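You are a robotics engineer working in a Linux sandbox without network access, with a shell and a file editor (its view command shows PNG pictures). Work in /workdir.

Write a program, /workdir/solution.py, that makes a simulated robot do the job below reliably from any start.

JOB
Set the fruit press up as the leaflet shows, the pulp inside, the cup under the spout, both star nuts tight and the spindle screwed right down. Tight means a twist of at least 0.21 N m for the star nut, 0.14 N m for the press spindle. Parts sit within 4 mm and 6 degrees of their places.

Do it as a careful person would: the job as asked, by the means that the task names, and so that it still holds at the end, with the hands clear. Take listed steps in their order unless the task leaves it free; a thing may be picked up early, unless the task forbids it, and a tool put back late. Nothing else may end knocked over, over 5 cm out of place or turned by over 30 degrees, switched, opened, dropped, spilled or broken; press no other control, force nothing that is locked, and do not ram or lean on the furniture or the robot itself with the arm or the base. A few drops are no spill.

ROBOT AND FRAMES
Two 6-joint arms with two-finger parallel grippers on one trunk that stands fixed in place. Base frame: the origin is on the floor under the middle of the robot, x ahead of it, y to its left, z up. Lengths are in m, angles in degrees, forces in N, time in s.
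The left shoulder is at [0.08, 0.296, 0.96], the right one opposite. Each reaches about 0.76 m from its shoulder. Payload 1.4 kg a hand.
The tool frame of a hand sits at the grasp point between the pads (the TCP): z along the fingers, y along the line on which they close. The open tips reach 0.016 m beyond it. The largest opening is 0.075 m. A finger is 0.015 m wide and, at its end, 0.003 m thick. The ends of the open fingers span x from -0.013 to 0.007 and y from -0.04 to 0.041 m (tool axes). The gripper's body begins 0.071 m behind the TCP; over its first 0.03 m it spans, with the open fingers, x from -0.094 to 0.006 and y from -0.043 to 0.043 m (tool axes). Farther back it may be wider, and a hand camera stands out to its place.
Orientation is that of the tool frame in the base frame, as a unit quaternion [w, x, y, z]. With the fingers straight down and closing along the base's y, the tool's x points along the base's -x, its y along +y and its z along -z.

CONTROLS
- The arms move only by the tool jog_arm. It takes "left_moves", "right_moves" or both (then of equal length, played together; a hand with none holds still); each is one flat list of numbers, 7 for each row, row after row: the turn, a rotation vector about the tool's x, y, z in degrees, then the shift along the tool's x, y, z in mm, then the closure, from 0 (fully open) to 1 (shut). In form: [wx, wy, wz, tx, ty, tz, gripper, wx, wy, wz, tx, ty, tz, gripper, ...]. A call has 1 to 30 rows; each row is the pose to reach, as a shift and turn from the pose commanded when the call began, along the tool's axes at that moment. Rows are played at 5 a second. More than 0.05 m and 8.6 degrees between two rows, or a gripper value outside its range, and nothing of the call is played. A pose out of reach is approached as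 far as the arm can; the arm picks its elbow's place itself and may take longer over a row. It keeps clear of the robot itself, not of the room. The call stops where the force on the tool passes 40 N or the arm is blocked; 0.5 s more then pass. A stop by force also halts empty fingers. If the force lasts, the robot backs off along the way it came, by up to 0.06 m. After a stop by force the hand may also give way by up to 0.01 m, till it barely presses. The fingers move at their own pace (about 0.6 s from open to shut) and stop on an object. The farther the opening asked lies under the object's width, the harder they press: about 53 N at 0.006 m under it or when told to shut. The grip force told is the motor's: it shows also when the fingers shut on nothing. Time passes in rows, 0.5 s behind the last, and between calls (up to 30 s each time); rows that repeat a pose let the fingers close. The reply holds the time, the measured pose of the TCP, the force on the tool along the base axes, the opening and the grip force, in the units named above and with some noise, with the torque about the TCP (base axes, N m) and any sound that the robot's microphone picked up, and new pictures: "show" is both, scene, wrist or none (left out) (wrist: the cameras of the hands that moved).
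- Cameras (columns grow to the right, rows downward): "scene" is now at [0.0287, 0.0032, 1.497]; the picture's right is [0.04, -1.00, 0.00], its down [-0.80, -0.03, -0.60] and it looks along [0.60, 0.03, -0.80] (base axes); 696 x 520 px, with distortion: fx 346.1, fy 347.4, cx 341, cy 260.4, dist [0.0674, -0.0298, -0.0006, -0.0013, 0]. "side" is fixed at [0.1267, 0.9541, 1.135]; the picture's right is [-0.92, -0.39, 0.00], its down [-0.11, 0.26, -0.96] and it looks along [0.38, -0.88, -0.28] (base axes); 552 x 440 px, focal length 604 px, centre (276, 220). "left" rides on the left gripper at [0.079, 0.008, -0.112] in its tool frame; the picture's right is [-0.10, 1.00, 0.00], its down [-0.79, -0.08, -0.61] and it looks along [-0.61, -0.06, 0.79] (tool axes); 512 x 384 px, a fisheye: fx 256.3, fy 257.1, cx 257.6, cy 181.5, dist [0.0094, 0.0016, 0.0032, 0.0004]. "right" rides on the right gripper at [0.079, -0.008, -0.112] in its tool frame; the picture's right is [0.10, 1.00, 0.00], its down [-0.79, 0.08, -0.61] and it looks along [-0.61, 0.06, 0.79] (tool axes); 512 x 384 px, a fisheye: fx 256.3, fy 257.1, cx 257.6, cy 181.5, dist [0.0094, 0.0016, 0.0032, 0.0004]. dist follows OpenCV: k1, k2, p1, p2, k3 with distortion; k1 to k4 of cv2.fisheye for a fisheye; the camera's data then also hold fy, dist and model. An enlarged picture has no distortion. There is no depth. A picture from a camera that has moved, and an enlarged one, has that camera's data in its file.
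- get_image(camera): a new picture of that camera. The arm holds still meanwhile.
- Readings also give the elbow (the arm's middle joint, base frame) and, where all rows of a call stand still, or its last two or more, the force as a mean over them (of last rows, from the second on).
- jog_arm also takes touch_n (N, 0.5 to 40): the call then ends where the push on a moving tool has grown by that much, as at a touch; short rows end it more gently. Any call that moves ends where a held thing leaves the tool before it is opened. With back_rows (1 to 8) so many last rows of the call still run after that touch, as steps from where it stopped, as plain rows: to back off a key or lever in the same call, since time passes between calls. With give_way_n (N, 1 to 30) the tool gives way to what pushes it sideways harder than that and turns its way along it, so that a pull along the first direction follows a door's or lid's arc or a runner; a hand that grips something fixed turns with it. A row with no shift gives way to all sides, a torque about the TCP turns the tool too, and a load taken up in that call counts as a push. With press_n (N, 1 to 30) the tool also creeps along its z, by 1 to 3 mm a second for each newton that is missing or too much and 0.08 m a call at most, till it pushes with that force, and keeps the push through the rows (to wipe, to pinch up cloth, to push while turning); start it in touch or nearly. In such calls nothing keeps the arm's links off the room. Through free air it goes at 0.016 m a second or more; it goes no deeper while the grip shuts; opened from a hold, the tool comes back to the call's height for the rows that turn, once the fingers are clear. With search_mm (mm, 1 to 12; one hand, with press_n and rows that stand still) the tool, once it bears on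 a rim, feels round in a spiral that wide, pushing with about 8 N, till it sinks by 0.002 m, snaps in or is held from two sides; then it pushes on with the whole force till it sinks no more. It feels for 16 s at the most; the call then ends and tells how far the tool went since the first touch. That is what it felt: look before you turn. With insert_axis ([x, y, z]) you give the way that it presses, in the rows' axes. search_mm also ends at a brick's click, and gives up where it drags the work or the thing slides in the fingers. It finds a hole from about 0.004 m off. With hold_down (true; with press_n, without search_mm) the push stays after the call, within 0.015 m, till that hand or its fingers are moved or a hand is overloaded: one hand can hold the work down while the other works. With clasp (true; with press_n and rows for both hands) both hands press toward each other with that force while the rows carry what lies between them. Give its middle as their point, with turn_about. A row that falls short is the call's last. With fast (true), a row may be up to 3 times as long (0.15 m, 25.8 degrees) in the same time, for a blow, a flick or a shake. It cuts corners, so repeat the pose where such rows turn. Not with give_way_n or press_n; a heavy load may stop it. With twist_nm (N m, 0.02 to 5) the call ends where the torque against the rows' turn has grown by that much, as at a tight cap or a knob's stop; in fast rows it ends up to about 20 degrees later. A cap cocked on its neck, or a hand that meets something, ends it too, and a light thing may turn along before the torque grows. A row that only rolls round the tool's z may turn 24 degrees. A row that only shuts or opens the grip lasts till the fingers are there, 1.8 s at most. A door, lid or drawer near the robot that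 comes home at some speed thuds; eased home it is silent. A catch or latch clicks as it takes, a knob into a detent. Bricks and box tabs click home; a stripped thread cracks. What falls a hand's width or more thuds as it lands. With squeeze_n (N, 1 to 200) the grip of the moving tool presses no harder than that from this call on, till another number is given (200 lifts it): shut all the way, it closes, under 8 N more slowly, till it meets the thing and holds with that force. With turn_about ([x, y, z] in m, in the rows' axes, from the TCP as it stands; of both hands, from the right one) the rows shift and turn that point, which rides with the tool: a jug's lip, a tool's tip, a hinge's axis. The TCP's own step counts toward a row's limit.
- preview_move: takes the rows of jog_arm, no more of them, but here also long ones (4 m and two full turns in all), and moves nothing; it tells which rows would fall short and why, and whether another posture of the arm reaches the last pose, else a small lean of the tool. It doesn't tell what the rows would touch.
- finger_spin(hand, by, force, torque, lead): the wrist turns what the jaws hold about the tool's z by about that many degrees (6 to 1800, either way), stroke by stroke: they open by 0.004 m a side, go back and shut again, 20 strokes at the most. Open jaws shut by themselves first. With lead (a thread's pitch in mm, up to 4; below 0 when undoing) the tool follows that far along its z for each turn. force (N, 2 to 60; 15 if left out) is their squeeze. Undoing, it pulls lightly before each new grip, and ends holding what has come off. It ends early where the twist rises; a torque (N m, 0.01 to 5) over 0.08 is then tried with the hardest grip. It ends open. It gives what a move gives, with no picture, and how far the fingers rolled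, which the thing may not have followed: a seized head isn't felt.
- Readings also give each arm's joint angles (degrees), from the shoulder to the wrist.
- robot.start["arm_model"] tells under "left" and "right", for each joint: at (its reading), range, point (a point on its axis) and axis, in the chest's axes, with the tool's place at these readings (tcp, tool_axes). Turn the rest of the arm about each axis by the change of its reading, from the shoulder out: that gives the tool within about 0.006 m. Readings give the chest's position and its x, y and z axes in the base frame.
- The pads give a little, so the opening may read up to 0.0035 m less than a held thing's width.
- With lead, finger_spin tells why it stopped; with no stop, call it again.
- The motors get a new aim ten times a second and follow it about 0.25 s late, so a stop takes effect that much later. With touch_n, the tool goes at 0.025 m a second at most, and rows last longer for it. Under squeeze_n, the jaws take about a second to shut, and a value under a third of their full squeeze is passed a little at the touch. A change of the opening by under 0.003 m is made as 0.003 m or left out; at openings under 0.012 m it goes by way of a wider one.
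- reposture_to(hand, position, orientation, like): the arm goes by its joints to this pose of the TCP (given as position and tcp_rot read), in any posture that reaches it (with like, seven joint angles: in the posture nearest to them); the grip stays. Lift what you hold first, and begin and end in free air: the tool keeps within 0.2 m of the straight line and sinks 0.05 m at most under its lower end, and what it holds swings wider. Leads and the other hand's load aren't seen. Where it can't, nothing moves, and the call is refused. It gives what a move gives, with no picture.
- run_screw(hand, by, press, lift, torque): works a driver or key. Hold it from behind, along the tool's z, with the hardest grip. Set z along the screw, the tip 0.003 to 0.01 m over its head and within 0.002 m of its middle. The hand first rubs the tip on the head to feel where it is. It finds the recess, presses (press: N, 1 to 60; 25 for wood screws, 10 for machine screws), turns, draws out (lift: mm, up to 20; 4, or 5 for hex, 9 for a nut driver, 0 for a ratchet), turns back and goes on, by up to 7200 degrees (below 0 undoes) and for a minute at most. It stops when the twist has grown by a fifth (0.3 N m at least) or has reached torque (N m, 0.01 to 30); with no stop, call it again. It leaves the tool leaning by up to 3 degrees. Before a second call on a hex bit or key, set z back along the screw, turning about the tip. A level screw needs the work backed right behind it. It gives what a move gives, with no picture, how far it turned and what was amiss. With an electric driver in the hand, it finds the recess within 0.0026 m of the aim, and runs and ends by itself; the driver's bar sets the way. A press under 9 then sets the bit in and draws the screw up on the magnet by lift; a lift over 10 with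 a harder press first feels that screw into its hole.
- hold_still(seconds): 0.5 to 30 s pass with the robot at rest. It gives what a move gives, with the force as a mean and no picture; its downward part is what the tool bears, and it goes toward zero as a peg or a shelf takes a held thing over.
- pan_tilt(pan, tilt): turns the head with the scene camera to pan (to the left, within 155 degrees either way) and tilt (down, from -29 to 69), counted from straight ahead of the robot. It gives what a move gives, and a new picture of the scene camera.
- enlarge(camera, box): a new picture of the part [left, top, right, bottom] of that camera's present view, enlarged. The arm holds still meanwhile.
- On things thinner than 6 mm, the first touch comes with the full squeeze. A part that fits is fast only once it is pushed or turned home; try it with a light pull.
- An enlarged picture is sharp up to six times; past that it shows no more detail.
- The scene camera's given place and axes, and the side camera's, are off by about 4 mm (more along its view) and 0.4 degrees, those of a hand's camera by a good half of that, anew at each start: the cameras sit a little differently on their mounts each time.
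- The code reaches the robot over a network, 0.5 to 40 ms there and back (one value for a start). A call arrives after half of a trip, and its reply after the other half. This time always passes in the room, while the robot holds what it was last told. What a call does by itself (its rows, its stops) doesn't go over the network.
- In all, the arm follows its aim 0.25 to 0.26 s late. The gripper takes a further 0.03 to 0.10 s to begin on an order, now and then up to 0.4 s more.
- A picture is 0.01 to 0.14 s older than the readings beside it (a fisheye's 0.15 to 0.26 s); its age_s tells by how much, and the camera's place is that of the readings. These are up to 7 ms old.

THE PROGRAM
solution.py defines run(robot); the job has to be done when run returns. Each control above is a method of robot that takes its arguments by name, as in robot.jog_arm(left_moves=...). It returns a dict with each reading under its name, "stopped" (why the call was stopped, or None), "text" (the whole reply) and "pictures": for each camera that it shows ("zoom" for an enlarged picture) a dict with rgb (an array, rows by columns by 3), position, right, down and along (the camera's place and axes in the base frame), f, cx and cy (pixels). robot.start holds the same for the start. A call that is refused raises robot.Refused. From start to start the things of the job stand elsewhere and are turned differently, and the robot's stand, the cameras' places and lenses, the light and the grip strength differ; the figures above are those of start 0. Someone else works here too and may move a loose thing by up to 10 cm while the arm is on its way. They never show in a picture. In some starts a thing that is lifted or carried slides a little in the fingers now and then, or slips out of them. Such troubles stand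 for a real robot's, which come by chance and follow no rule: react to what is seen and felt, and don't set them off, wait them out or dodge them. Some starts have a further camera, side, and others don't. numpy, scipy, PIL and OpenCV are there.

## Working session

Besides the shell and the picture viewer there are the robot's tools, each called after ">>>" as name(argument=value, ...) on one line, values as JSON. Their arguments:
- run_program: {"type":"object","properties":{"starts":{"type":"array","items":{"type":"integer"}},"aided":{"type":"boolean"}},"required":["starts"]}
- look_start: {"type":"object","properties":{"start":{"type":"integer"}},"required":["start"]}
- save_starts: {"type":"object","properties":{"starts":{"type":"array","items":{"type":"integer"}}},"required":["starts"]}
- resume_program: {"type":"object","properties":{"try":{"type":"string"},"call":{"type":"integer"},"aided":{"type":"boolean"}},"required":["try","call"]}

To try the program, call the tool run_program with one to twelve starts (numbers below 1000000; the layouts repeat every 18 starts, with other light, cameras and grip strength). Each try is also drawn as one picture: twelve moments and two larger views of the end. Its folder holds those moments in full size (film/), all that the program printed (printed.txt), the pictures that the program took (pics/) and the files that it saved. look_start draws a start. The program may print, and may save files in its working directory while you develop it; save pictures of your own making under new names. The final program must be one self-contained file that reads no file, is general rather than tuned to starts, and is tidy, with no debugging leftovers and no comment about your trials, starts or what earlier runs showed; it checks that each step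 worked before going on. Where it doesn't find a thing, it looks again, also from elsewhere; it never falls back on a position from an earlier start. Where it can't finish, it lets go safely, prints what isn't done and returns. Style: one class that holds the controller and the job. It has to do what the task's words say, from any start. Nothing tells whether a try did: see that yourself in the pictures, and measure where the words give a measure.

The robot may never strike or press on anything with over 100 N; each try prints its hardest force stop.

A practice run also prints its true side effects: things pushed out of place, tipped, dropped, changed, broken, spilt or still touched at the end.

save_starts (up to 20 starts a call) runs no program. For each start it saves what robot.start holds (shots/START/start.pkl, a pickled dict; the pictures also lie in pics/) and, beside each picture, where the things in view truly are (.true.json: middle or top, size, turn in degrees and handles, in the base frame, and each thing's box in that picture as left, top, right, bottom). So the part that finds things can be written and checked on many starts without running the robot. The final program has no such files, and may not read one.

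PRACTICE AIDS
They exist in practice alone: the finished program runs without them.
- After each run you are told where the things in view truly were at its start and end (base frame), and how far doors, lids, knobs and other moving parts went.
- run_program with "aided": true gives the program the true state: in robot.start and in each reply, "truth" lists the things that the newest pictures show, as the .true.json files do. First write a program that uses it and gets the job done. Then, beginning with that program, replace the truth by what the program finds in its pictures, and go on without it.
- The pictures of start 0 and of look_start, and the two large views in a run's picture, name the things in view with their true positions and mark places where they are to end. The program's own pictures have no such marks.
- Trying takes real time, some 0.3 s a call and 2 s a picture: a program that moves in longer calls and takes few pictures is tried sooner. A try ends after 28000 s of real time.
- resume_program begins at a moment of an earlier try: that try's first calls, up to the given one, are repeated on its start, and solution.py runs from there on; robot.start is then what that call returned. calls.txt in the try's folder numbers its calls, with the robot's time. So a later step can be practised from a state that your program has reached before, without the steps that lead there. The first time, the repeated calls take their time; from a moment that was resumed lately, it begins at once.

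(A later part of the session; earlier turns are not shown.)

```bash
cd /workdir; sed -n 600,709p runs/044_start69/calls.txt | awk '{printf "%s:%s:%s ", $1,$2,substr($4,1,3)}'; echo; ls runs/044_start69/pics | grep png | sort -n | tail -24 | tr '\n' ' '
```

```text
600:1062.8:hol 601:1063.8:hol 602:1063.8:enl 603:1070.1:jog 604:1070.8:rep 605:1071.8:hol 606:1071.8:enl 607:1074.7:jog 608:1075.7:hol 609:1076.7:hol 610:1076.7:enl 611:1078.7:jog 612:1080.3:jog 613:1081.8:jog 614:1083.3:jog 615:1084.8:jog 616:1086.6:jog 617:1087.6:hol 618:1088.6:hol 619:1088.6:enl 620:1092.3:jog 621:1094.8:jog 622:1101.5:jog 623:1103.7:jog 624:1104.4:rep 625:1105.4:pan 626:1105.4:enl 627:1111.0:jog 628:1111.8:rep 629:1112.8:hol 630:1112.8:enl 631:1119.7:jog 632:1120.4:rep 633:1121.4:hol 634:1121.4:enl 635:1124.2:jog 636:1125.2:hol 637:1125.2:enl 638:1127.2:jog 639:1128.8:jog 640:1130.3:jog 641:1131.8:jog 642:1133.3:jog 643:1135.1:jog 644:1136.1:hol 645:1137.1:hol 646:1137.1:enl 647:1139.2:jog 648:1140.2:hol 649:1141.2:hol 650:1141.2:enl 651:1143.2:jog 652:1144.7:jog 653:1146.6:jog 654:1147.6:hol 655:1147.7:enl 656:1151.0:jog 657:1152.9:jog 658:1156.0:jog 659:1157.0:hol 660:1157.0:enl 661:1159.9:jog 662:1160.9:hol 663:1160.9:enl 664:1162.8:jog 665:1164.8:jog 666:1167.7:jog 667:1168.7:hol 668:1168.7:enl 669:1171.6:jog 670:1172.6:hol 671:1172.6:enl 672:1175.3:jog 673:1178.0:jog 674:1179.0:hol 675:1179.0:enl 676:1181.9:jog 677:1182.9:hol 678:1182.9:enl 679:1184.9:jog 680:1186.5:jog 681:1188.0:jog 682:1189.5:jog 683:1191.2:jog 684:1194.4:jog 685:1195.4:hol 686:1195.4:enl 687:1198.0:jog 688:1199.0:hol 689:1199.1:enl 690:1201.8:jog 691:1204.5:jog 692:1205.5:hol 693:1205.5:enl 694:1208.4:jog 695:1215.1:jog 696:1217.0:jog 697:1217.7:rep 698:1218.7:pan 699:1218.8:enl 700:1220.8:pan 701:1220.8:enl 702:1222.2:pan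 703:1222.2:enl 704:1223.6:pan 705:1223.7:enl 706:1225.0:pan 707:1225.0:enl 708:1226.5:pan 709:1226.5:enl 
696_zoom.png 700_zoom.png 705_zoom.png 710_zoom.png 713_zoom.png 719_zoom.png 722_zoom.png 726_zoom.png 729_zoom.png 737_zoom.png 740_zoom.png 744_zoom.png 749_scene.png 750_zoom.png 751_scene.png 752_zoom.png 753_scene.png 754_zoom.png 755_scene.png 756_zoom.png 757_scene.png 758_zoom.png 759_scene.png 760_zoom.png 
```

```bash
cd /workdir; ls runs/044_start69/pics | grep png | sort -n | tail -42 | head -30| tr '\n' ' '; cd runs/044_start69/pics; python /workdir/tmp/mont.py 320 5 $(ls | grep png | sort -n | tail -37 | head -25 | sed "s#^#$PWD/#"); cat /workdir/tmp/mont.py
```

```text
598_zoom.png 599_zoom.png 603_zoom.png 609_zoom.png 617_zoom.png 624_zoom.png 628_zoom.png 635_zoom.png 640_zoom.png 651_zoom.png 655_zoom.png 659_zoom.png 669_zoom.png 675_scene.png 676_zoom.png 680_zoom.png 684_zoom.png 687_zoom.png 696_zoom.png 700_zoom.png 705_zoom.png 710_zoom.png 713_zoom.png 719_zoom.png 722_zoom.png 726_zoom.png 729_zoom.png 737_zoom.png 740_zoom.png 744_zoom.png import sys,cv2,numpy as np,glob
# mont.py W NCOLS files...
W,nc=int(sys.argv[1]),int(sys.argv[2]); ims=[]
for f in sys.argv[3:]:
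    im=cv2.imread(f); 
    if im is None: print('missing',f); continue
    im=cv2.resize(im,(W,int(W*.75)),interpolation=cv2.INTER_AREA); cv2.putText(im,f.split('/')[-3][-12:]+' '+f.split('/')[-1][:14],(3,14),0,.45,(0,0,255),1); ims.append(im)
H=ims[0].shape[0]; g=np.zeros((H*-(-len(ims)//nc),W*nc,3),np.uint8)
for k,i in enumerate(ims): g[k//nc*H:k//nc*H+H,k%nc*W:k%nc*W+W]=i
cv2.imwrite('/workdir/tmp/m.png',g)
```

View /workdir/tmp/m.png

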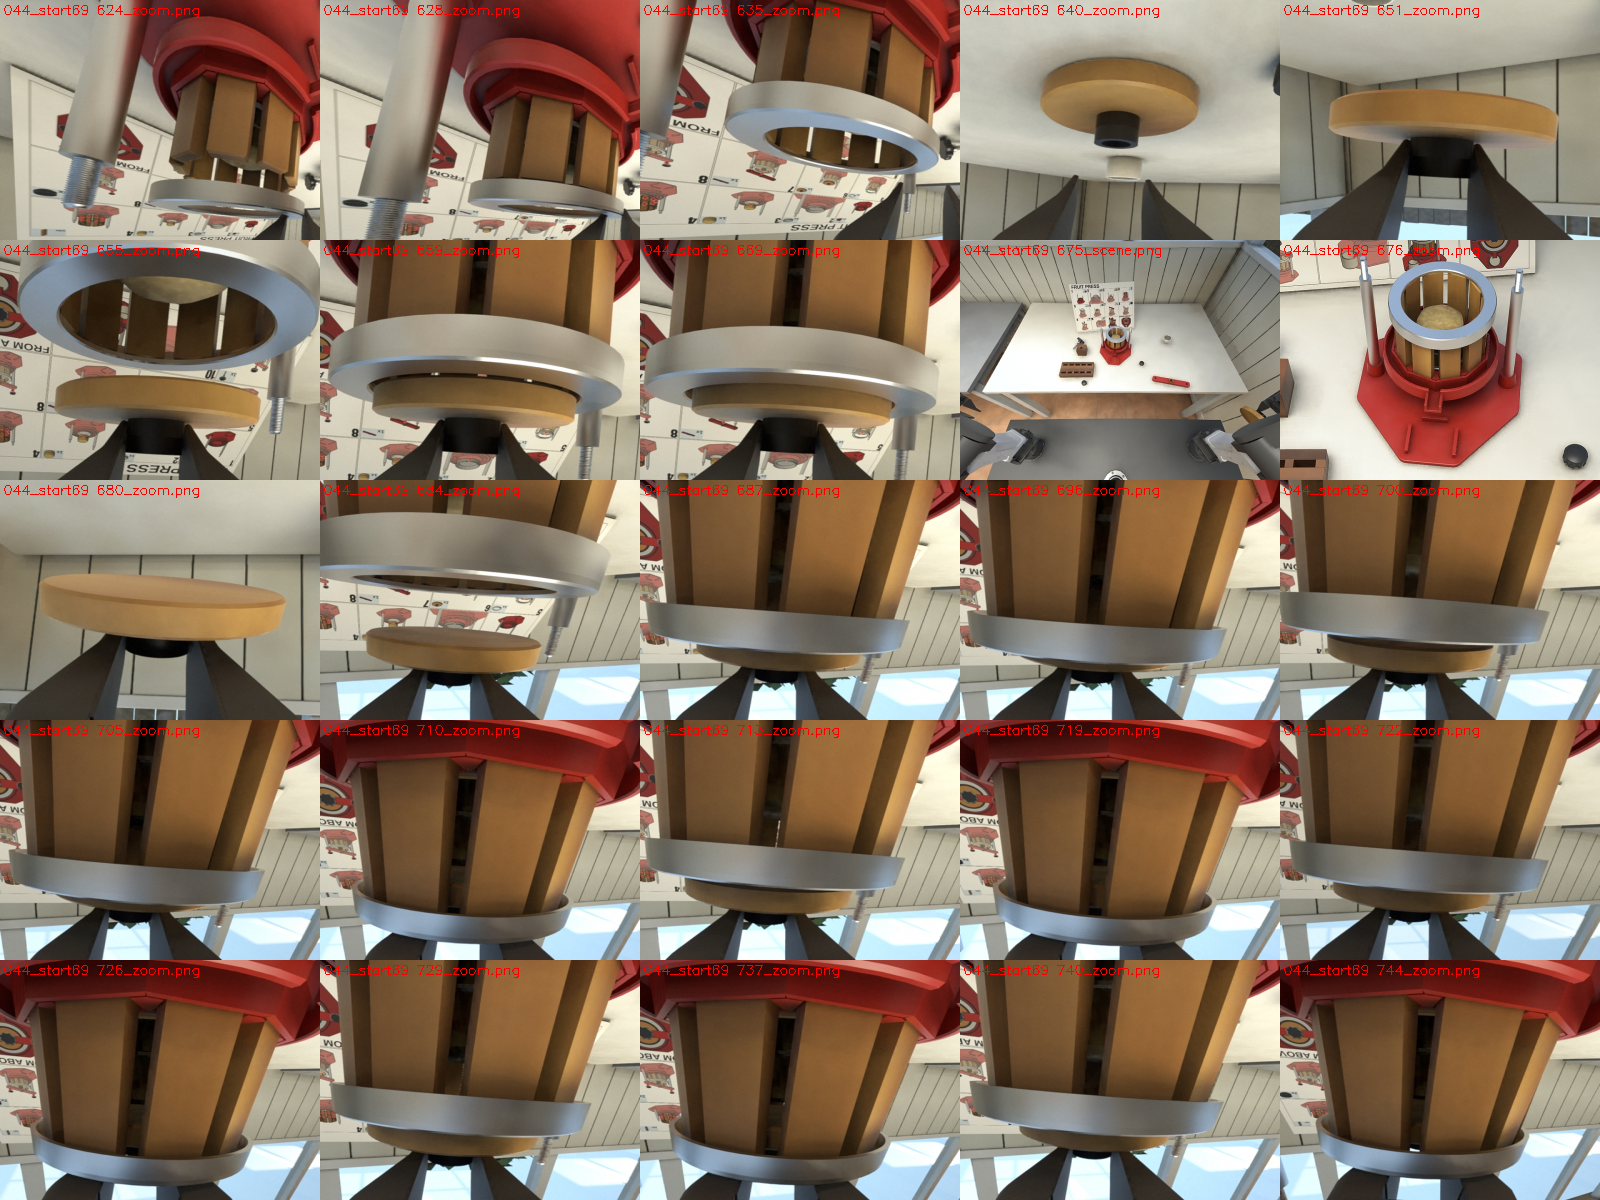

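```bash
cd /workdir; cat runs/04[1-4]_*/printed.txt runs/03[5-9]_*/printed.txt 2>/dev/null | grep "Trying again" | sed 's/[0-9]//g' | sort | uniq -c | sort -rn | head -30; echo; grep -H "slipped" runs/0[2-4]*/printed.txt | sed 's/runs.//; s/.printed.txt:Trying again: the//; s/slipped.*//' | tr '\n' ';' | cut -c1-2500; echo; for r in 042_start50 042_start73; do grep -B16 "plate has caught" runs/$r/log.txt | cut -c1-170; echo; done
```

```text
      8 Trying again: the cup is not to be found.
      7 Trying again: the nut is in the fingers' way.
      7 Trying again: the beam is not to be found.
      7 Trying again: no grip takes the spindle to its place.
      6 Trying again: there is no room to put the plate down.
      6 Trying again: the plate has caught on something.
      4 Trying again: the press is not where it was.
      3 Trying again: the stave has caught on something.
      2 Trying again: the strainer slipped out of the fingers.
      2 Trying again: the stave does not go in.
      2 Trying again: the spindle slipped out of the fingers.
      2 Trying again: the parcel slipped out of the fingers.
      2 Trying again: the nut is not where it was.
      2 Trying again: the nut does not get tight.
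      2 Trying again: the hoop slipped out of the fingers.
      2 Trying again: the beam slipped out of the fingers.
      1 Trying again: the spindle is not where it was.
      1 Trying again: the spindle is not to be found.
      1 Trying again: the plate does not go in.
      1 Trying again: the parcel is not seen in its place.
      1 Trying again: the hoop is not where it was.
      1 Trying again: the hoop is not seen in its place.
      1 Trying again: the cup slipped out of the fingers.
      1 Trying again: the cup is not where it was.
      1 Trying again: the beam is not where it was.
      1 Trying again: the arm is blocked.

031_start18 beam ;031_start28 nut1 ;031_start34 plate ;031_start40 hoop ;041_start39 cup ;041_start60 spindle ;042_start66 strainer ;042_start66 spindle ;043_start52 strainer ;043_start70 parcel ;044_start59 beam ;044_start62 parcel ;044_start62 hoop ;044_start62 beam ;044_start69 hoop ;

[513 931s]   close 1 gap 24.9 36.9
[516 936s]   fix_aim set()
[518 937s]   measure plate 0.82/0.73 0.1 0.5 0.1 0.1 0.7 -0.0
[518 937s]   measure plate 0.82/0.73 0.2 0.5 0.0 0.1 0.7 -0.0
[518 937s]   held 0.6 0.3 0.9 0.4 0.7 0.8 
[521 948s]   fix_aim set()
[523 950s]   base right True share 0.64 moved -0.0 -0.0 0.1 0.0 -0.0 -0.0 | base -0.0 -0.0 -0.0 -0.0
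[523 950s]   measure plate 0.88/0.78 0.1 -0.1 -0.0 0.1 -0.2 0.0
[523 950s]   held 0.5 0.3 0.7 0.4 0.6 0.8 
[524 952s]   glide 0.2 0.3 -32.0 err 1.0 0.6 0.4 0.1 -0.2 0.1 F 0.9 -1.0 2.9 
[526 953s]   base right True share 0.54 moved -0.3 0.1 -0.2 0.0 0.0 -0.0 | base -0.1 -0.0 -0.0 -0.0
[526 953s]   measure plate 0.86/0.76 -0.0 0.1 0.1 0.0 -0.0 -0.0
[526 953s]   held 0.5 0.3 0.7 0.4 0.6 0.8 
[529 958s]   settle True 3 0.9 0.6 -0.1 -0.0 -0.1 0.1 -> 0.3 0.3 -0.6 -0.2 -0.1 0.6
[530 960s]   glide -0.2 -0.3 -8.4 err 0.1 0.2 -0.1 0.1 -0.1 -0.2 F 0.5 1.7 4.1 
[531 963s]   glide -0.1 -0.1 -29.4 err 7.7 3.2 5.8 0.9 -1.7 -0.1 F 0.6 1.0 4.5 
PRINT Trying again: the plate has caught on something. 

[538 975s]   held 0.5 0.3 0.7 0.4 0.7 0.8 
[539 978s]   glide -1.2 -0.4 -31.9 err 0.1 0.6 -1.0 0.0 0.2 -0.0 F -1.0 0.8 2.4 
[541 979s]   base right True share 0.52 moved -0.1 -0.0 -0.2 0.0 -0.0 0.0 | base -0.1 -0.0 0.0 0.0
[541 979s]   measure plate 0.86/0.76 0.0 -0.1 0.0 -0.0 -0.1 -0.0
[541 979s]   held 0.5 0.3 0.6 0.4 0.6 0.8 
[542 982s]   glide -0.3 -0.5 -8.0 err 0.8 0.2 2.6 -0.1 -0.1 0.2 F 3.7 2.8 2.7 
[544 982s]   measure base 0.62/0.54 1.0 0.1 0.5 0.0 -0.1 -0.2
[544 982s]   measure plate 0.88/0.75 0.1 -0.1 0.2 -0.1 -0.4 -0.0
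[544 982s]   seen_inside False
[545 984s]   glide -0.9 -0.3 6.4 err 0.1 -0.7 -1.9 -0.1 0.1 0.1 F -0.9 -0.6 -4.9 
[547 986s]   base right True share 0.50 moved 0.2 -0.3 0.1 -0.0 0.0 -0.0 | base 0.1 -0.1 -0.0 -0.0
[547 986s]   measure plate 0.88/0.77 -0.1 -0.1 -0.1 -0.0 -0.1 -0.0
[547 986s]   held 0.5 0.3 0.7 0.5 0.7 1.0 
[548 988s]   settle True 1 0.0 -0.5 -1.9 -0.2 -0.0 0.1 -> 0.5 -0.4 0.2 0.0 -0.1 -0.2
[549 990s]   glide -0.4 0.4 -9.2 err 0.8 -0.5 0.5 -0.0 -0.2 0.1 F -0.7 0.2 3.5 
[550 993s]   glide -0.6 0.5 -30.0 err 6.5 3.3 6.6 0.9 -1.7 -0.2 F 2.1 -0.9 5.2 
PRINT Trying again: the plate has caught on something. 
```

```bash
cd /workdir; cat src/j_screw.py; grep -n "^def \|^[A-Z_]* = " src/a_frames.py src/b_shapes.py src/b_z_arm.py src/d_pictures.py | cut -d: -f3- | cut -c1-130; sed -n '/^def hand_frame/,/^$/p;/^def flat/,/^$/p;/^def lean/,/^$/p' src/*.py
```

```text
    # ------------------------------------------------------------ screwing

    def sweep(self, name):
        """The hand and grip that turn a seated thing farthest at ease, and the turns at which they begin, come in and end."""
        yaws, best = np.arange(360, 0, -7.5), (-np.inf,)
        turnings = np.array([spun(2, a) for a in yaws])
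        top = self.place[name]
        stops = np.array([top, raised(top, THREADS[kind_of(name)][0] - self.seated[name][2, 3] / MM), raised(top, 22)])
        for h, grip in itertools.product(HANDS, GRIPS[kind_of(name)][4:15]):
            tools, openings = stops[None] @ turnings[:, None] @ grip["pose"], np.full(len(yaws), grip["opening"])
            ease = ((self.room_in_joints(h, self.joints_at(h, tools[:, :2])).min(1) - 8) / 2).clip(max=1)
            worth = np.tile(np.where(self.efforts(h, tools[:, :2], openings, [name]) < 1.3, ease, -np.inf), 2)
            entries = np.tile(self.efforts(h, tools[:, 2:], openings, [name]), 2)
            for first, n in itertools.product(range(len(yaws)), range(6, 26)):
                score, entry = worth[first:first + n].sum() - 12 * grip["cost"], np.argmin(entries[first:first + n])
                if score > best[0] and entries[first + entry] < 2:
                    best = (score, h, grip, yaws[first] - 7.5 * np.array([0, entry, n - 1]))
        if len(best) == 1:
            raise RuntimeError(f"the {name} cannot be reached for turning")
        return best[1:]

    def twist(self, h, name):
        """The torque about a thing's axis with which the motors turn it clockwise, their friction included."""
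        lever = self.tool(h)[:3, 3] - self.place[name][:3, 3]
        return self.last[h + "_ft_torque"][2] + np.cross(lever, self.last[h + "_force"])[2]

    def sink(self, name, z):
        """Notes the height of a screwed part."""
        self.seated[name] = frame((*self.seated[name][:2, 3], max(z, THREADS[kind_of(name)][0]) * MM))
        self.put_base(self.place["base"])

    def sight_screw(self, h, name):
        """Measures the press anew and gives the height of the screwed part, if it is seen."""
        self.loosen_base()
        pic = self.picture(h, self.bounds(name, margin=0.05))
        if not self.sight_base(pic):
            raise RuntimeError("the press is not where it was")
        fit = self.measure(pic, name, self.place[name], doubt((0.3, 0.3, 2), 0.5))
        return (fit["frame"][2, 3] - self.table) / MM if fit["share"] > 0.4 else None

    def screw(self, name):
        """Runs a nut or the spindle down, stroke by stroke with a light grip, and then tightens it."""
        end, pitch, torque = THREADS[kind_of(name)]
        h, grip, (first, entry, last) = self.sweep(name)
        lead = pitch * (first - last) / 360

        def height():
            return self.seated[name][2, 3] / MM

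        def tool_at(yaw):
            return self.place[name] @ spun(2, yaw) @ grip["pose"]

        def swing(to, lead=0.0, rest=3, **options):
            start = entry + wrap(heading((inv(self.place[name]) @ self.tool(h))[:3, 1]) - 90 - entry)
            tools = [raised(tool_at(start + (to - start) * t), -lead * t) for t in np.linspace(0, 1, 40)]
            return self.play(h, self.paced(h, self.joints_at(h, tools), 12 if options.get("fast") else 7), rest, **options)

        def centred(yaw):
            return self.settle(h, tool_at(yaw) @ shift(*PAD), spread((3, 3, 1.8), 3), shift(*PAD), 2)

        def grasp(squeeze):
            if not self.grasp(h, grip, squeeze):
                self.lose(name, "is not between the fingers")

        def tight(twists):
            return max(np.mean(twists[-2:]), twists[-1] - 0.06) >= torque

        def tighten():
            swing(first, fast=True)
            swing(first - 12)
            friction, yaw, twists = max(0.12, self.twist(h, name)), first - 12, [0.0]
            grasp(60)
            while yaw > max(last, first - (50 if max(twists) > 0.12 else 26)) and not tight(twists):
                yaw -= float(np.clip((torque - twists[-1]) / 0.12, 1, 3))
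                self.play(h, [self.joints_at(h, tool_at(yaw))], 2, free=False)
                twists.append(self.twist(h, name) - friction)
            swing(yaw + 4, rest=1, free=False)
            self.set_opening(h, grip["opening"])
            return tight(twists) or np.mean(twists[-4:]) >= 0.87 * torque

        self.opening[h] = grip["opening"]
        self.go(h, self.joints_at(h, raised(tool_at(entry), 22)))
        self.sight_screw(h, name)
        self.glide(h, tool_at(entry), 6, rest=0)
        for stroke in range(math.ceil(2 * (height() - end + 3) / lead)):
            swing(first, fast=True)
            if stroke % 4 == 3:
                self.sink(name, (height() + (self.sight_screw(h, name) or height())) / 2)
            if not centred(first):
                self.fix_aim(h)
                if not centred(first) and not centred(first):
                    raise RuntimeError(f"the fingers do not get around the {name}")
            grasp(18)
            manner = {"twist_nm": 0.1} if height() - lead < end + 1.5 else {"fast": True}
            free = swing(last, lead, 1, free=False, press=1.0, **manner)
            self.set_opening(h, grip["opening"])
            self.sink(name, height() - lead * free)
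            if not free and tighten():
                break
        else:
            raise RuntimeError(f"the {name} does not get tight")
        swing(entry, fast=True)
        self.glide(h, raised(tool_at(entry), 22), 7)
        if (self.sight_screw(h, name) or end) > end + 3:
            raise RuntimeError(f"the {name} is stuck before it is right down")
        self.sink(name, end)
MM = 0.001
UP = np.array([0.0, 0.0, 1.0])
def frame(p=(0, 0, 0), R=None):
def rot(w):
def rotvec(R):
def turns(axis, a):
def spun(axis, deg):
def flat(x, y, z, yaw=0.0):
def shift(x=0.0, y=0.0, z=0.0):
def raised(T, mm):
def inv(T):
def apply(T, P):
def nudged(T, x):
def gap_to(A, B):
def unit(v):
def norm(v):
def heading(v):
def wrap(deg, period=360.0):
def lean(T):
def spread(mm, deg):
def doubt(mm, deg, T=np.eye(4), lever=(0, 0, 0)):
TINTS = np.array([[0, 0, 0], [.6, .2, .2], [1, -.5, -.5], [-.33, -.33, -.33], [.1, .9, -1], [-.2, -.4, -.4], [-.5, -.3, -.1],
LIKENESS = np.eye(8)
def edge_rows(P, tangent, side, tint, faces=None):
def line(a, b, side, tint, faces=None, step=4.0):
def sides(corners, z):
def outline(corners, z, tint, inward=1, trim=1.5):
def slab(corners, z0, z1, tint, trim=1.5, step=4.0):
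def around(r, z, at=(0, 0), n=12):
def circle(r, z, tint, side=(-1, 0), at=(0, 0), cap=0):
def oblong(x0, x1, y0, y1):
def decagon(apothem):
def points(xs, ys, zs):
def tube(r, z0, z1, bore=0.0, at=(0, 0)):
def prism(corners, z0, z1):
def shape(edges=(), barrels=(), solids=(), inside=(), outside=(), period=0, radius=0, rough=0.6, phases=(0,)):
def joined(model, parts):
def edges_from(model, eye):
def hidden(solids, P, eye, skin=0.4 * MM):
def distance(solids, P):
HANDS = ("left", "right")
SIDE = {"left": 1, "right": -1}
FOREARM_KINK = math.atan2(0.06, 0.245)
TCP_FROM_WRIST = np.array([0.044, 0.0, 0.1663])
TOOL_AXES = np.array([[0.0, 0, 1], [0, 1, 0], [-1, 0, 0]])
JOINT_LOW = np.radians([-148, -88, 22, -88, -88, -118])
JOINT_HIGH = np.radians([148, 118, 175, 88, 88, 118])
JOINT_STEP = np.array([6.0, 4, 4.5, 6, 7, 8])
JOINT_STIFFNESS = np.array([80.0, 80, 80, 10, 10, 10])
JOINT_FRICTION = np.radians([0.33, 1.15, 0.96, 0.86, 0.65, 0.56])
USUAL_LEVER = np.array([0, 0.4, 0.33, 0.06, 0.02, 0])
FRICTION_GROWTH = np.radians([0, 3.1, 2.7, 4.0, 5.5, 0])
HAND_MIDDLE = np.array([-0.04, 0, -0.1])
JOINT_SCATTER = np.radians([0.08, 0.2, 0.25, 0.2, 0.13, 0.13])
def chain(shoulder, q):
def joints_for(shoulder, T):
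def joint_room(q):
def hand_frame(p, yaw, tilt=0.0):
def jacobian(shoulder, q, point):
FULL_OPENING = 75.0
FINGER = np.array([[16, -8, 4, 3], [8, -13, 6, 5], [0, -17, 6, 7.5], [-20, -30, 6, 15], [-40, -46, 6, 23], [-58, -70, 6, 27], [-71
def hand_spheres(side, opening):
def hand_solids(opening):
def arm_spheres(shoulder, Q, spheres):
GRID = 0.004
GRAZING = 0.12
INDEPENDENT_EDGES = 30
def camera_frame(pic):
def pixels(pic, P):
def in_picture(pic, U, margin=3):
def sample(image, U):
def smoothed(pic, sigma):
def colours(pic):
def colours_at(pic, P):
def colour_match(pic, model, T, offsets=np.zeros((1, 3)), blockers=()):
def candidates(pic, model, rest, ground, others):
def unblocked(P, eye, blockers):
def facing_edges(pic, model, T):
def in_view(pic, E, T, blockers):
def edge_geometry(pic, E, T):
def contrast(E, inner, outer):
def likely_frames(pic, model, prior, covariance, blockers, random, count):
def find_edges(pic, E, U, n, reach):
def fit_edges(pic, model, prior, covariance, blockers=(), start=None, reach=0.008):
def quality(fit):
def best_fit(pic, model, prior, covariance, blockers, random):
def measured(pic, model, prior, covariance, blockers, random):
def patches_on(pic, height, classes, least):
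def table_top(pic, height):
def leaflet_shape(pic, base, blockers):
def find_thing(pic, model, rests, ground, others, blockers, random):
def flat(x, y, z, yaw=0.0):
    return frame((x, y, z)) @ spun(2, yaw)

def lean(T):
    return math.degrees(math.acos(min(1.0, max(-1.0, T[2, 2]))))

def hand_frame(p, yaw, tilt=0.0):
    """The tool at p with level jaws, its fingers tilted from straight down toward the heading yaw."""
    return frame(p) @ spun(2, yaw) @ spun(1, 180 - tilt)
```

```bash
cd /workdir; sed -n '/^def colour_match/,/^def unblocked/p;/^def find_thing/,$p' src/d_pictures.py; sed -n '/^def shape/,/^def joined/p;/^def slab/,/^def around/p' src/b_shapes.py; cat tmp/ed.py tmp/ghost.py tmp/g1.py; grep -n "pan_tilt" runs/044_start62/calls.txt | sed -n 8,30p | tr '\n' ';'
```

```text
def colour_match(pic, model, T, offsets=np.zeros((1, 3)), blockers=()):
    """How well the model's colours fit the picture at T, for each of the offsets: 1 at best. A hidden point counts half."""
    def likeness(colour, P, unseen):
        seen = unblocked(apply(T, P), pic["frame"][:3, 3], blockers)
        return np.where(seen, LIKENESS[colour, colours_at(pic, apply(T, P) + offsets[:, None])], unseen)

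    hits = np.hstack([likeness(colour, P, 0.5) for colour, P in model["inside"]])
    return hits.mean(1) - 0.5 * likeness(model["inside"][0][0], model["outside"], 0.0).mean(1)


def candidates(pic, model, rest, ground, others):
    """The frames where the model's colours fit best, for a thing that lies as rest does on one of the points ground.

    Colours tell little of the heading of a thing on its side, so it gets a candidate for each heading.
    """
    colour, anchor = model["inside"][0][0], apply(rest, model["inside"][0][1][0])
    ground = ground[LIKENESS[colour, colours_at(pic, ground + anchor[2] * UP)] > 0.45]
    ground = ground[unblocked(ground + anchor[2] * UP, pic["frame"][:3, 3], others)]
    period = model["period"] if lean(rest) < 1 else 360
    found, best = [], []
    for yaw in np.arange(0, period, 6 if model["radius"] > 0.1 else 10) if period else [0]:
        T = spun(2, yaw) @ frame(-anchor * [1, 1, 0]) @ rest
        score = colour_match(pic, model, T, ground)
        found += [(score[i], frame(ground[i]) @ T) for i in np.argsort(-score)[:12 if period else 1000] if score[i] > 0.4]
    count, apart, turned = (14, 0.01, 0.3) if lean(rest) < 1 else (24, 0.04, 0.1)
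    for score, T in sorted(found, key=lambda f: -f[0]):
        if len(best) < count and all(norm((T - B)[:3] @ np.r_[model["inside"][0][1][0], 1]) > apart or norm(rotvec(inv(B) @ T)) > turned for B in best):
            best.append(T)
    return best


def unblocked(P, eye, blockers):
def find_thing(pic, model, rests, ground, others, blockers, random):
    """Searches the picture for a thing that lies in one of the ways rests; gives (score, frame) for each likely place."""
    def on_table(T):
        return doubt((5, 5, 0.5), (0.3, 0.3, 6), lever=(T[:3, 3] - apply(T, model["inside"][0][1][0])) * [1, 1, 0])

    def scored(fit):
        return quality(fit) + colour_match(pic, model, fit["frame"], blockers=blockers)[0], fit["frame"]

    guesses = [guess for rest in rests for guess in candidates(pic, model, rest, ground, others)]
    found = sorted((scored(fit_edges(pic, model, T, on_table(T), blockers, reach=0.006)) for T in guesses), key=lambda f: -f[0])
    return found + [scored(measured(pic, model, T, on_table(T), blockers, random)) for score, T in found[:6] if score > 0.8 and lean(T) > 45]
def slab(corners, z0, z1, tint, trim=1.5, step=4.0):
    """The outline edges of an upright prism."""
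    out = []
    for z, cap in ((z0, -UP), (z1, UP)):
        out += [line(a + trim * unit(b - a), b - trim * unit(b - a), -n - cap, tint, (n, cap), step) for a, b, n in sides(corners, z)]
    walls = sides(corners, z0)
    if z1 - z0 > 4 * trim:
        out += [line(b + trim * UP, b + (z1 - z0 - trim) * UP, -n - m, tint, (n, m), step)
                for (_, b, n), (_, _, m) in zip(walls, walls[1:] + walls[:1])]
    return np.vstack(out)


def around(r, z, at=(0, 0), n=12):
def shape(edges=(), barrels=(), solids=(), inside=(), outside=(), period=0, radius=0, rough=0.6, phases=(0,)):
    """A thing's model.

    barrels are upright cylinders (x, y, r, z0, z1, tint), whose outlines depend on the view; inside lists
    (colour, points) that the thing covers and outside points just clear of it; period is the turn after which it
    is the same to hold (0 if it is round), radius bounds it from its origin, rough tells how far it may miss the
    thing, and phases are the turns at which a fit has to begin if it is round but for its lobes.
    """
    return {"edges": np.vstack([np.zeros((0, 16)), *edges]), "barrels": list(barrels), "solids": list(solids),
            "inside": [(c, np.vstack(P) * MM) for c, *P in inside], "outside": np.vstack([np.zeros((0, 3)), *outside]) * MM,
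            "period": period, "radius": radius * MM, "rough": rough * MM, "phases": phases}


def joined(model, parts):
def _p(path):
    if '/' in path: return path
    return '/workdir/src/'+path+('' if path.endswith('.py') else '.py')
def sub(path,a,b,count=1):
    path=_p(path)
    s=open(path).read(); assert a in s,(path,a); open(path,'w').write(s.replace(a,b,count))
def cut(path,a,b,new):
    path=_p(path)
    s=open(path).read(); i=s.index(a); k=s.index(b,i) if b else len(s); open(path,'w').write(s[:i]+new+s[k:])
import sys; sys.path.insert(0,'/workdir')
from dev import *
import dev
press.print=print
class Nothing:
    n=0; Refused=KeyError
class Ghost(FruitPress):
    """perfect execution, no vision"""
    V=True
    def log(s,*a):
        if s.V: print(*a)
    def send(s,h,aims,path=(),**o):
        if len(path): s.q[h]=path[-1]-s.cal[ZERO[h]]+s.cal[LASH[h]]*s.lash_side[h]; s.cal[DRIFT[h]]=0; s.rows=getattr(s,'rows',0)+len(aims)
        s.last[h+'_finger_gap']=(s.opening[h] or s._w)*MM
        return not o.get('twist_nm')
    def learn_lag(s,*a): pass
    def fix_aim(s,h): pass
    def take(s,name,plan,stop): s._w=plan['grip']['width']; return super().take(name,plan,stop)
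    def close(s,h,sq): s.opening[h]=0; s.last[h+'_finger_gap']=s._w*MM; return s._w
    def look_at(s,*a,**k): return True
    def look_in_hand(s,*a,**k): return True
    def barest_posture(s,h,goal): return FruitPress.barest_posture(s,h,goal)
    def sits(s,*a,**k): return True
    def sight_screw(s,*a,**k): return None
    def sweep(s,name):
        r=super().sweep(name); s._w=r[1]['width']; s._t=0; s.log('sweep',name,r[0],tilt_of(r[1]),r[2]); s.sw=getattr(s,'sw','')+f' {r[0][0]}{tilt_of(r[1])}:{r[2][0]-r[2][2]:.0f}'; return r
    def twist(s,*a): s._t+=.15; return s._t
    def find(s,name): raise RuntimeError('missing '+name)
    def fit_spindle(s): s.persist(s.advance,'spindle',SEATS['spindle'])
    def prepare(s): return True
    def persist(s,attempt,*a):
        for k in range(4):
            if attempt(*a): return
        raise RuntimeError('loop')
    def choose(s,name,t,*a):
        t0=time.process_time(); r=super().choose(name,t,*a); s.trail=getattr(s,'trail',[])+[(name,dev.slotno(r[1]),r[0],time.process_time()-t0)]
        s.log(f"CHOOSE {name} -> {dev.slotno(r[1])} {say(r[0])} at {f1(s.place[name][:2,3]*1e3)}"); return r
def load(ck,cls=Ghost):
    d,n=pickle.load(open('/workdir/runs/'+ck,'rb')); j=cls.__new__(cls); j.__dict__.update(d); j.robot=Nothing(); j.shapes.update(SHAPES); j.last=dict(j.last)
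    j.__dict__.update({k:v for k,v in dict(traces={},last_drop=None,adrift=set()).items() if k not in d}); return j
def nearest(j,h,q,opening,carried=None):
    out={}; place=dict(j.place)
    for n in place: out[n]=j.clearance(h,q,opening,[m for m in place if m!=n],carried)[0]*1e3
    out['none']=j.clearance(h,q,opening,list(place),carried)[0]*1e3
    return {k:round(float(v),1) for k,v in sorted(out.items(),key=lambda x:x[1])[:3]}
from ghost import *
from fake import Fake
from multiprocessing import Pool
FOUND=pickle.load(open('/workdir/tmp/found2.pkl','rb'))
def world(k,cls=Ghost):
    j=cls(Fake(k)); pl,j.shapes['leaflet'],j.ground,j.table=FOUND[k]; j.place=dict(pl); j.racked={f"stave{k}":k for k in range(10)}; j.calibrated=set(HANDS)
    j.q=dict(PARK); j.robot=Nothing(); j.last=dict(j.last); j.V=False; j.rows=0; j.trail=[]
    if 'nut1' not in j.place: j.place['nut1']=pickle.load(open('/workdir/tmp/found.pkl','rb'))[k][0]['nut1']
    return j
def brief(t): return f"{t[0][:3] if t[1][:4]!='slot' else ''}{t[1].replace('seat','').replace('slot','s')}:{t[2]['hand'][0]}{tilt_of(t[2]['grip'])}{'e' if t[2]['grip']['width']==24 else ''}/{t[2]['drop']}={t[2]['effort']:.1f}"
def one(k):
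    j=world(k); t0=time.process_time(); out=[]; press.print=lambda *a: out.append(' '.join(a))
    j.run()
    return f"{k} cpu {time.process_time()-t0:.0f} rows {j.rows} "+' '.join(brief(t) for t in j.trail if t[2]['effort']>2.5 or t[1]=='spot' or t[0] in('cup','spindle'))+f' n={len(j.trail)} '+getattr(j,'sw','')+' '+' '.join(out)
if __name__=='__main__':
    for o in Pool(2).imap(one,[int(a) for a in sys.argv[1:]] or range(18)): print(o,flush=True)
614:614 1135.8 s pan_tilt;719:719 1328.4 s pan_tilt;721:721 1329.8 s pan_tilt;843:843 1578.3 s pan_tilt;845:845 1579.7 s pan_tilt;947:947 1776.4 s pan_tilt;949:949 1777.9 s pan_tilt;1075:1075 2021.2 s pan_tilt;1077:1077 2022.6 s pan_tilt;1186:1186 2233.2 s pan_tilt;1188:1188 2234.6 s pan_tilt;1298:1298 2445.0 s pan_tilt;1300:1300 2446.4 s pan_tilt;
```

```bash
cd /workdir; python - <<'E'
import cv2,numpy as np
a=[cv2.imread(f'runs/044_start69/pics/{n}_zoom.png') for n in (655,659,669,676)]
print([x.shape for x in a])
a[3]=a[3][30:250,220:513]
cv2.imwrite('tmp/m.png',np.vstack([np.hstack([cv2.resize(x,(760,570),interpolation=cv2.INTER_CUBIC) for x in a[i:i+2]]) for i in (0,2)]))
E
```

```text
[(512, 512, 3), (512, 512, 3), (512, 512, 3), (517, 696, 3)]
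```

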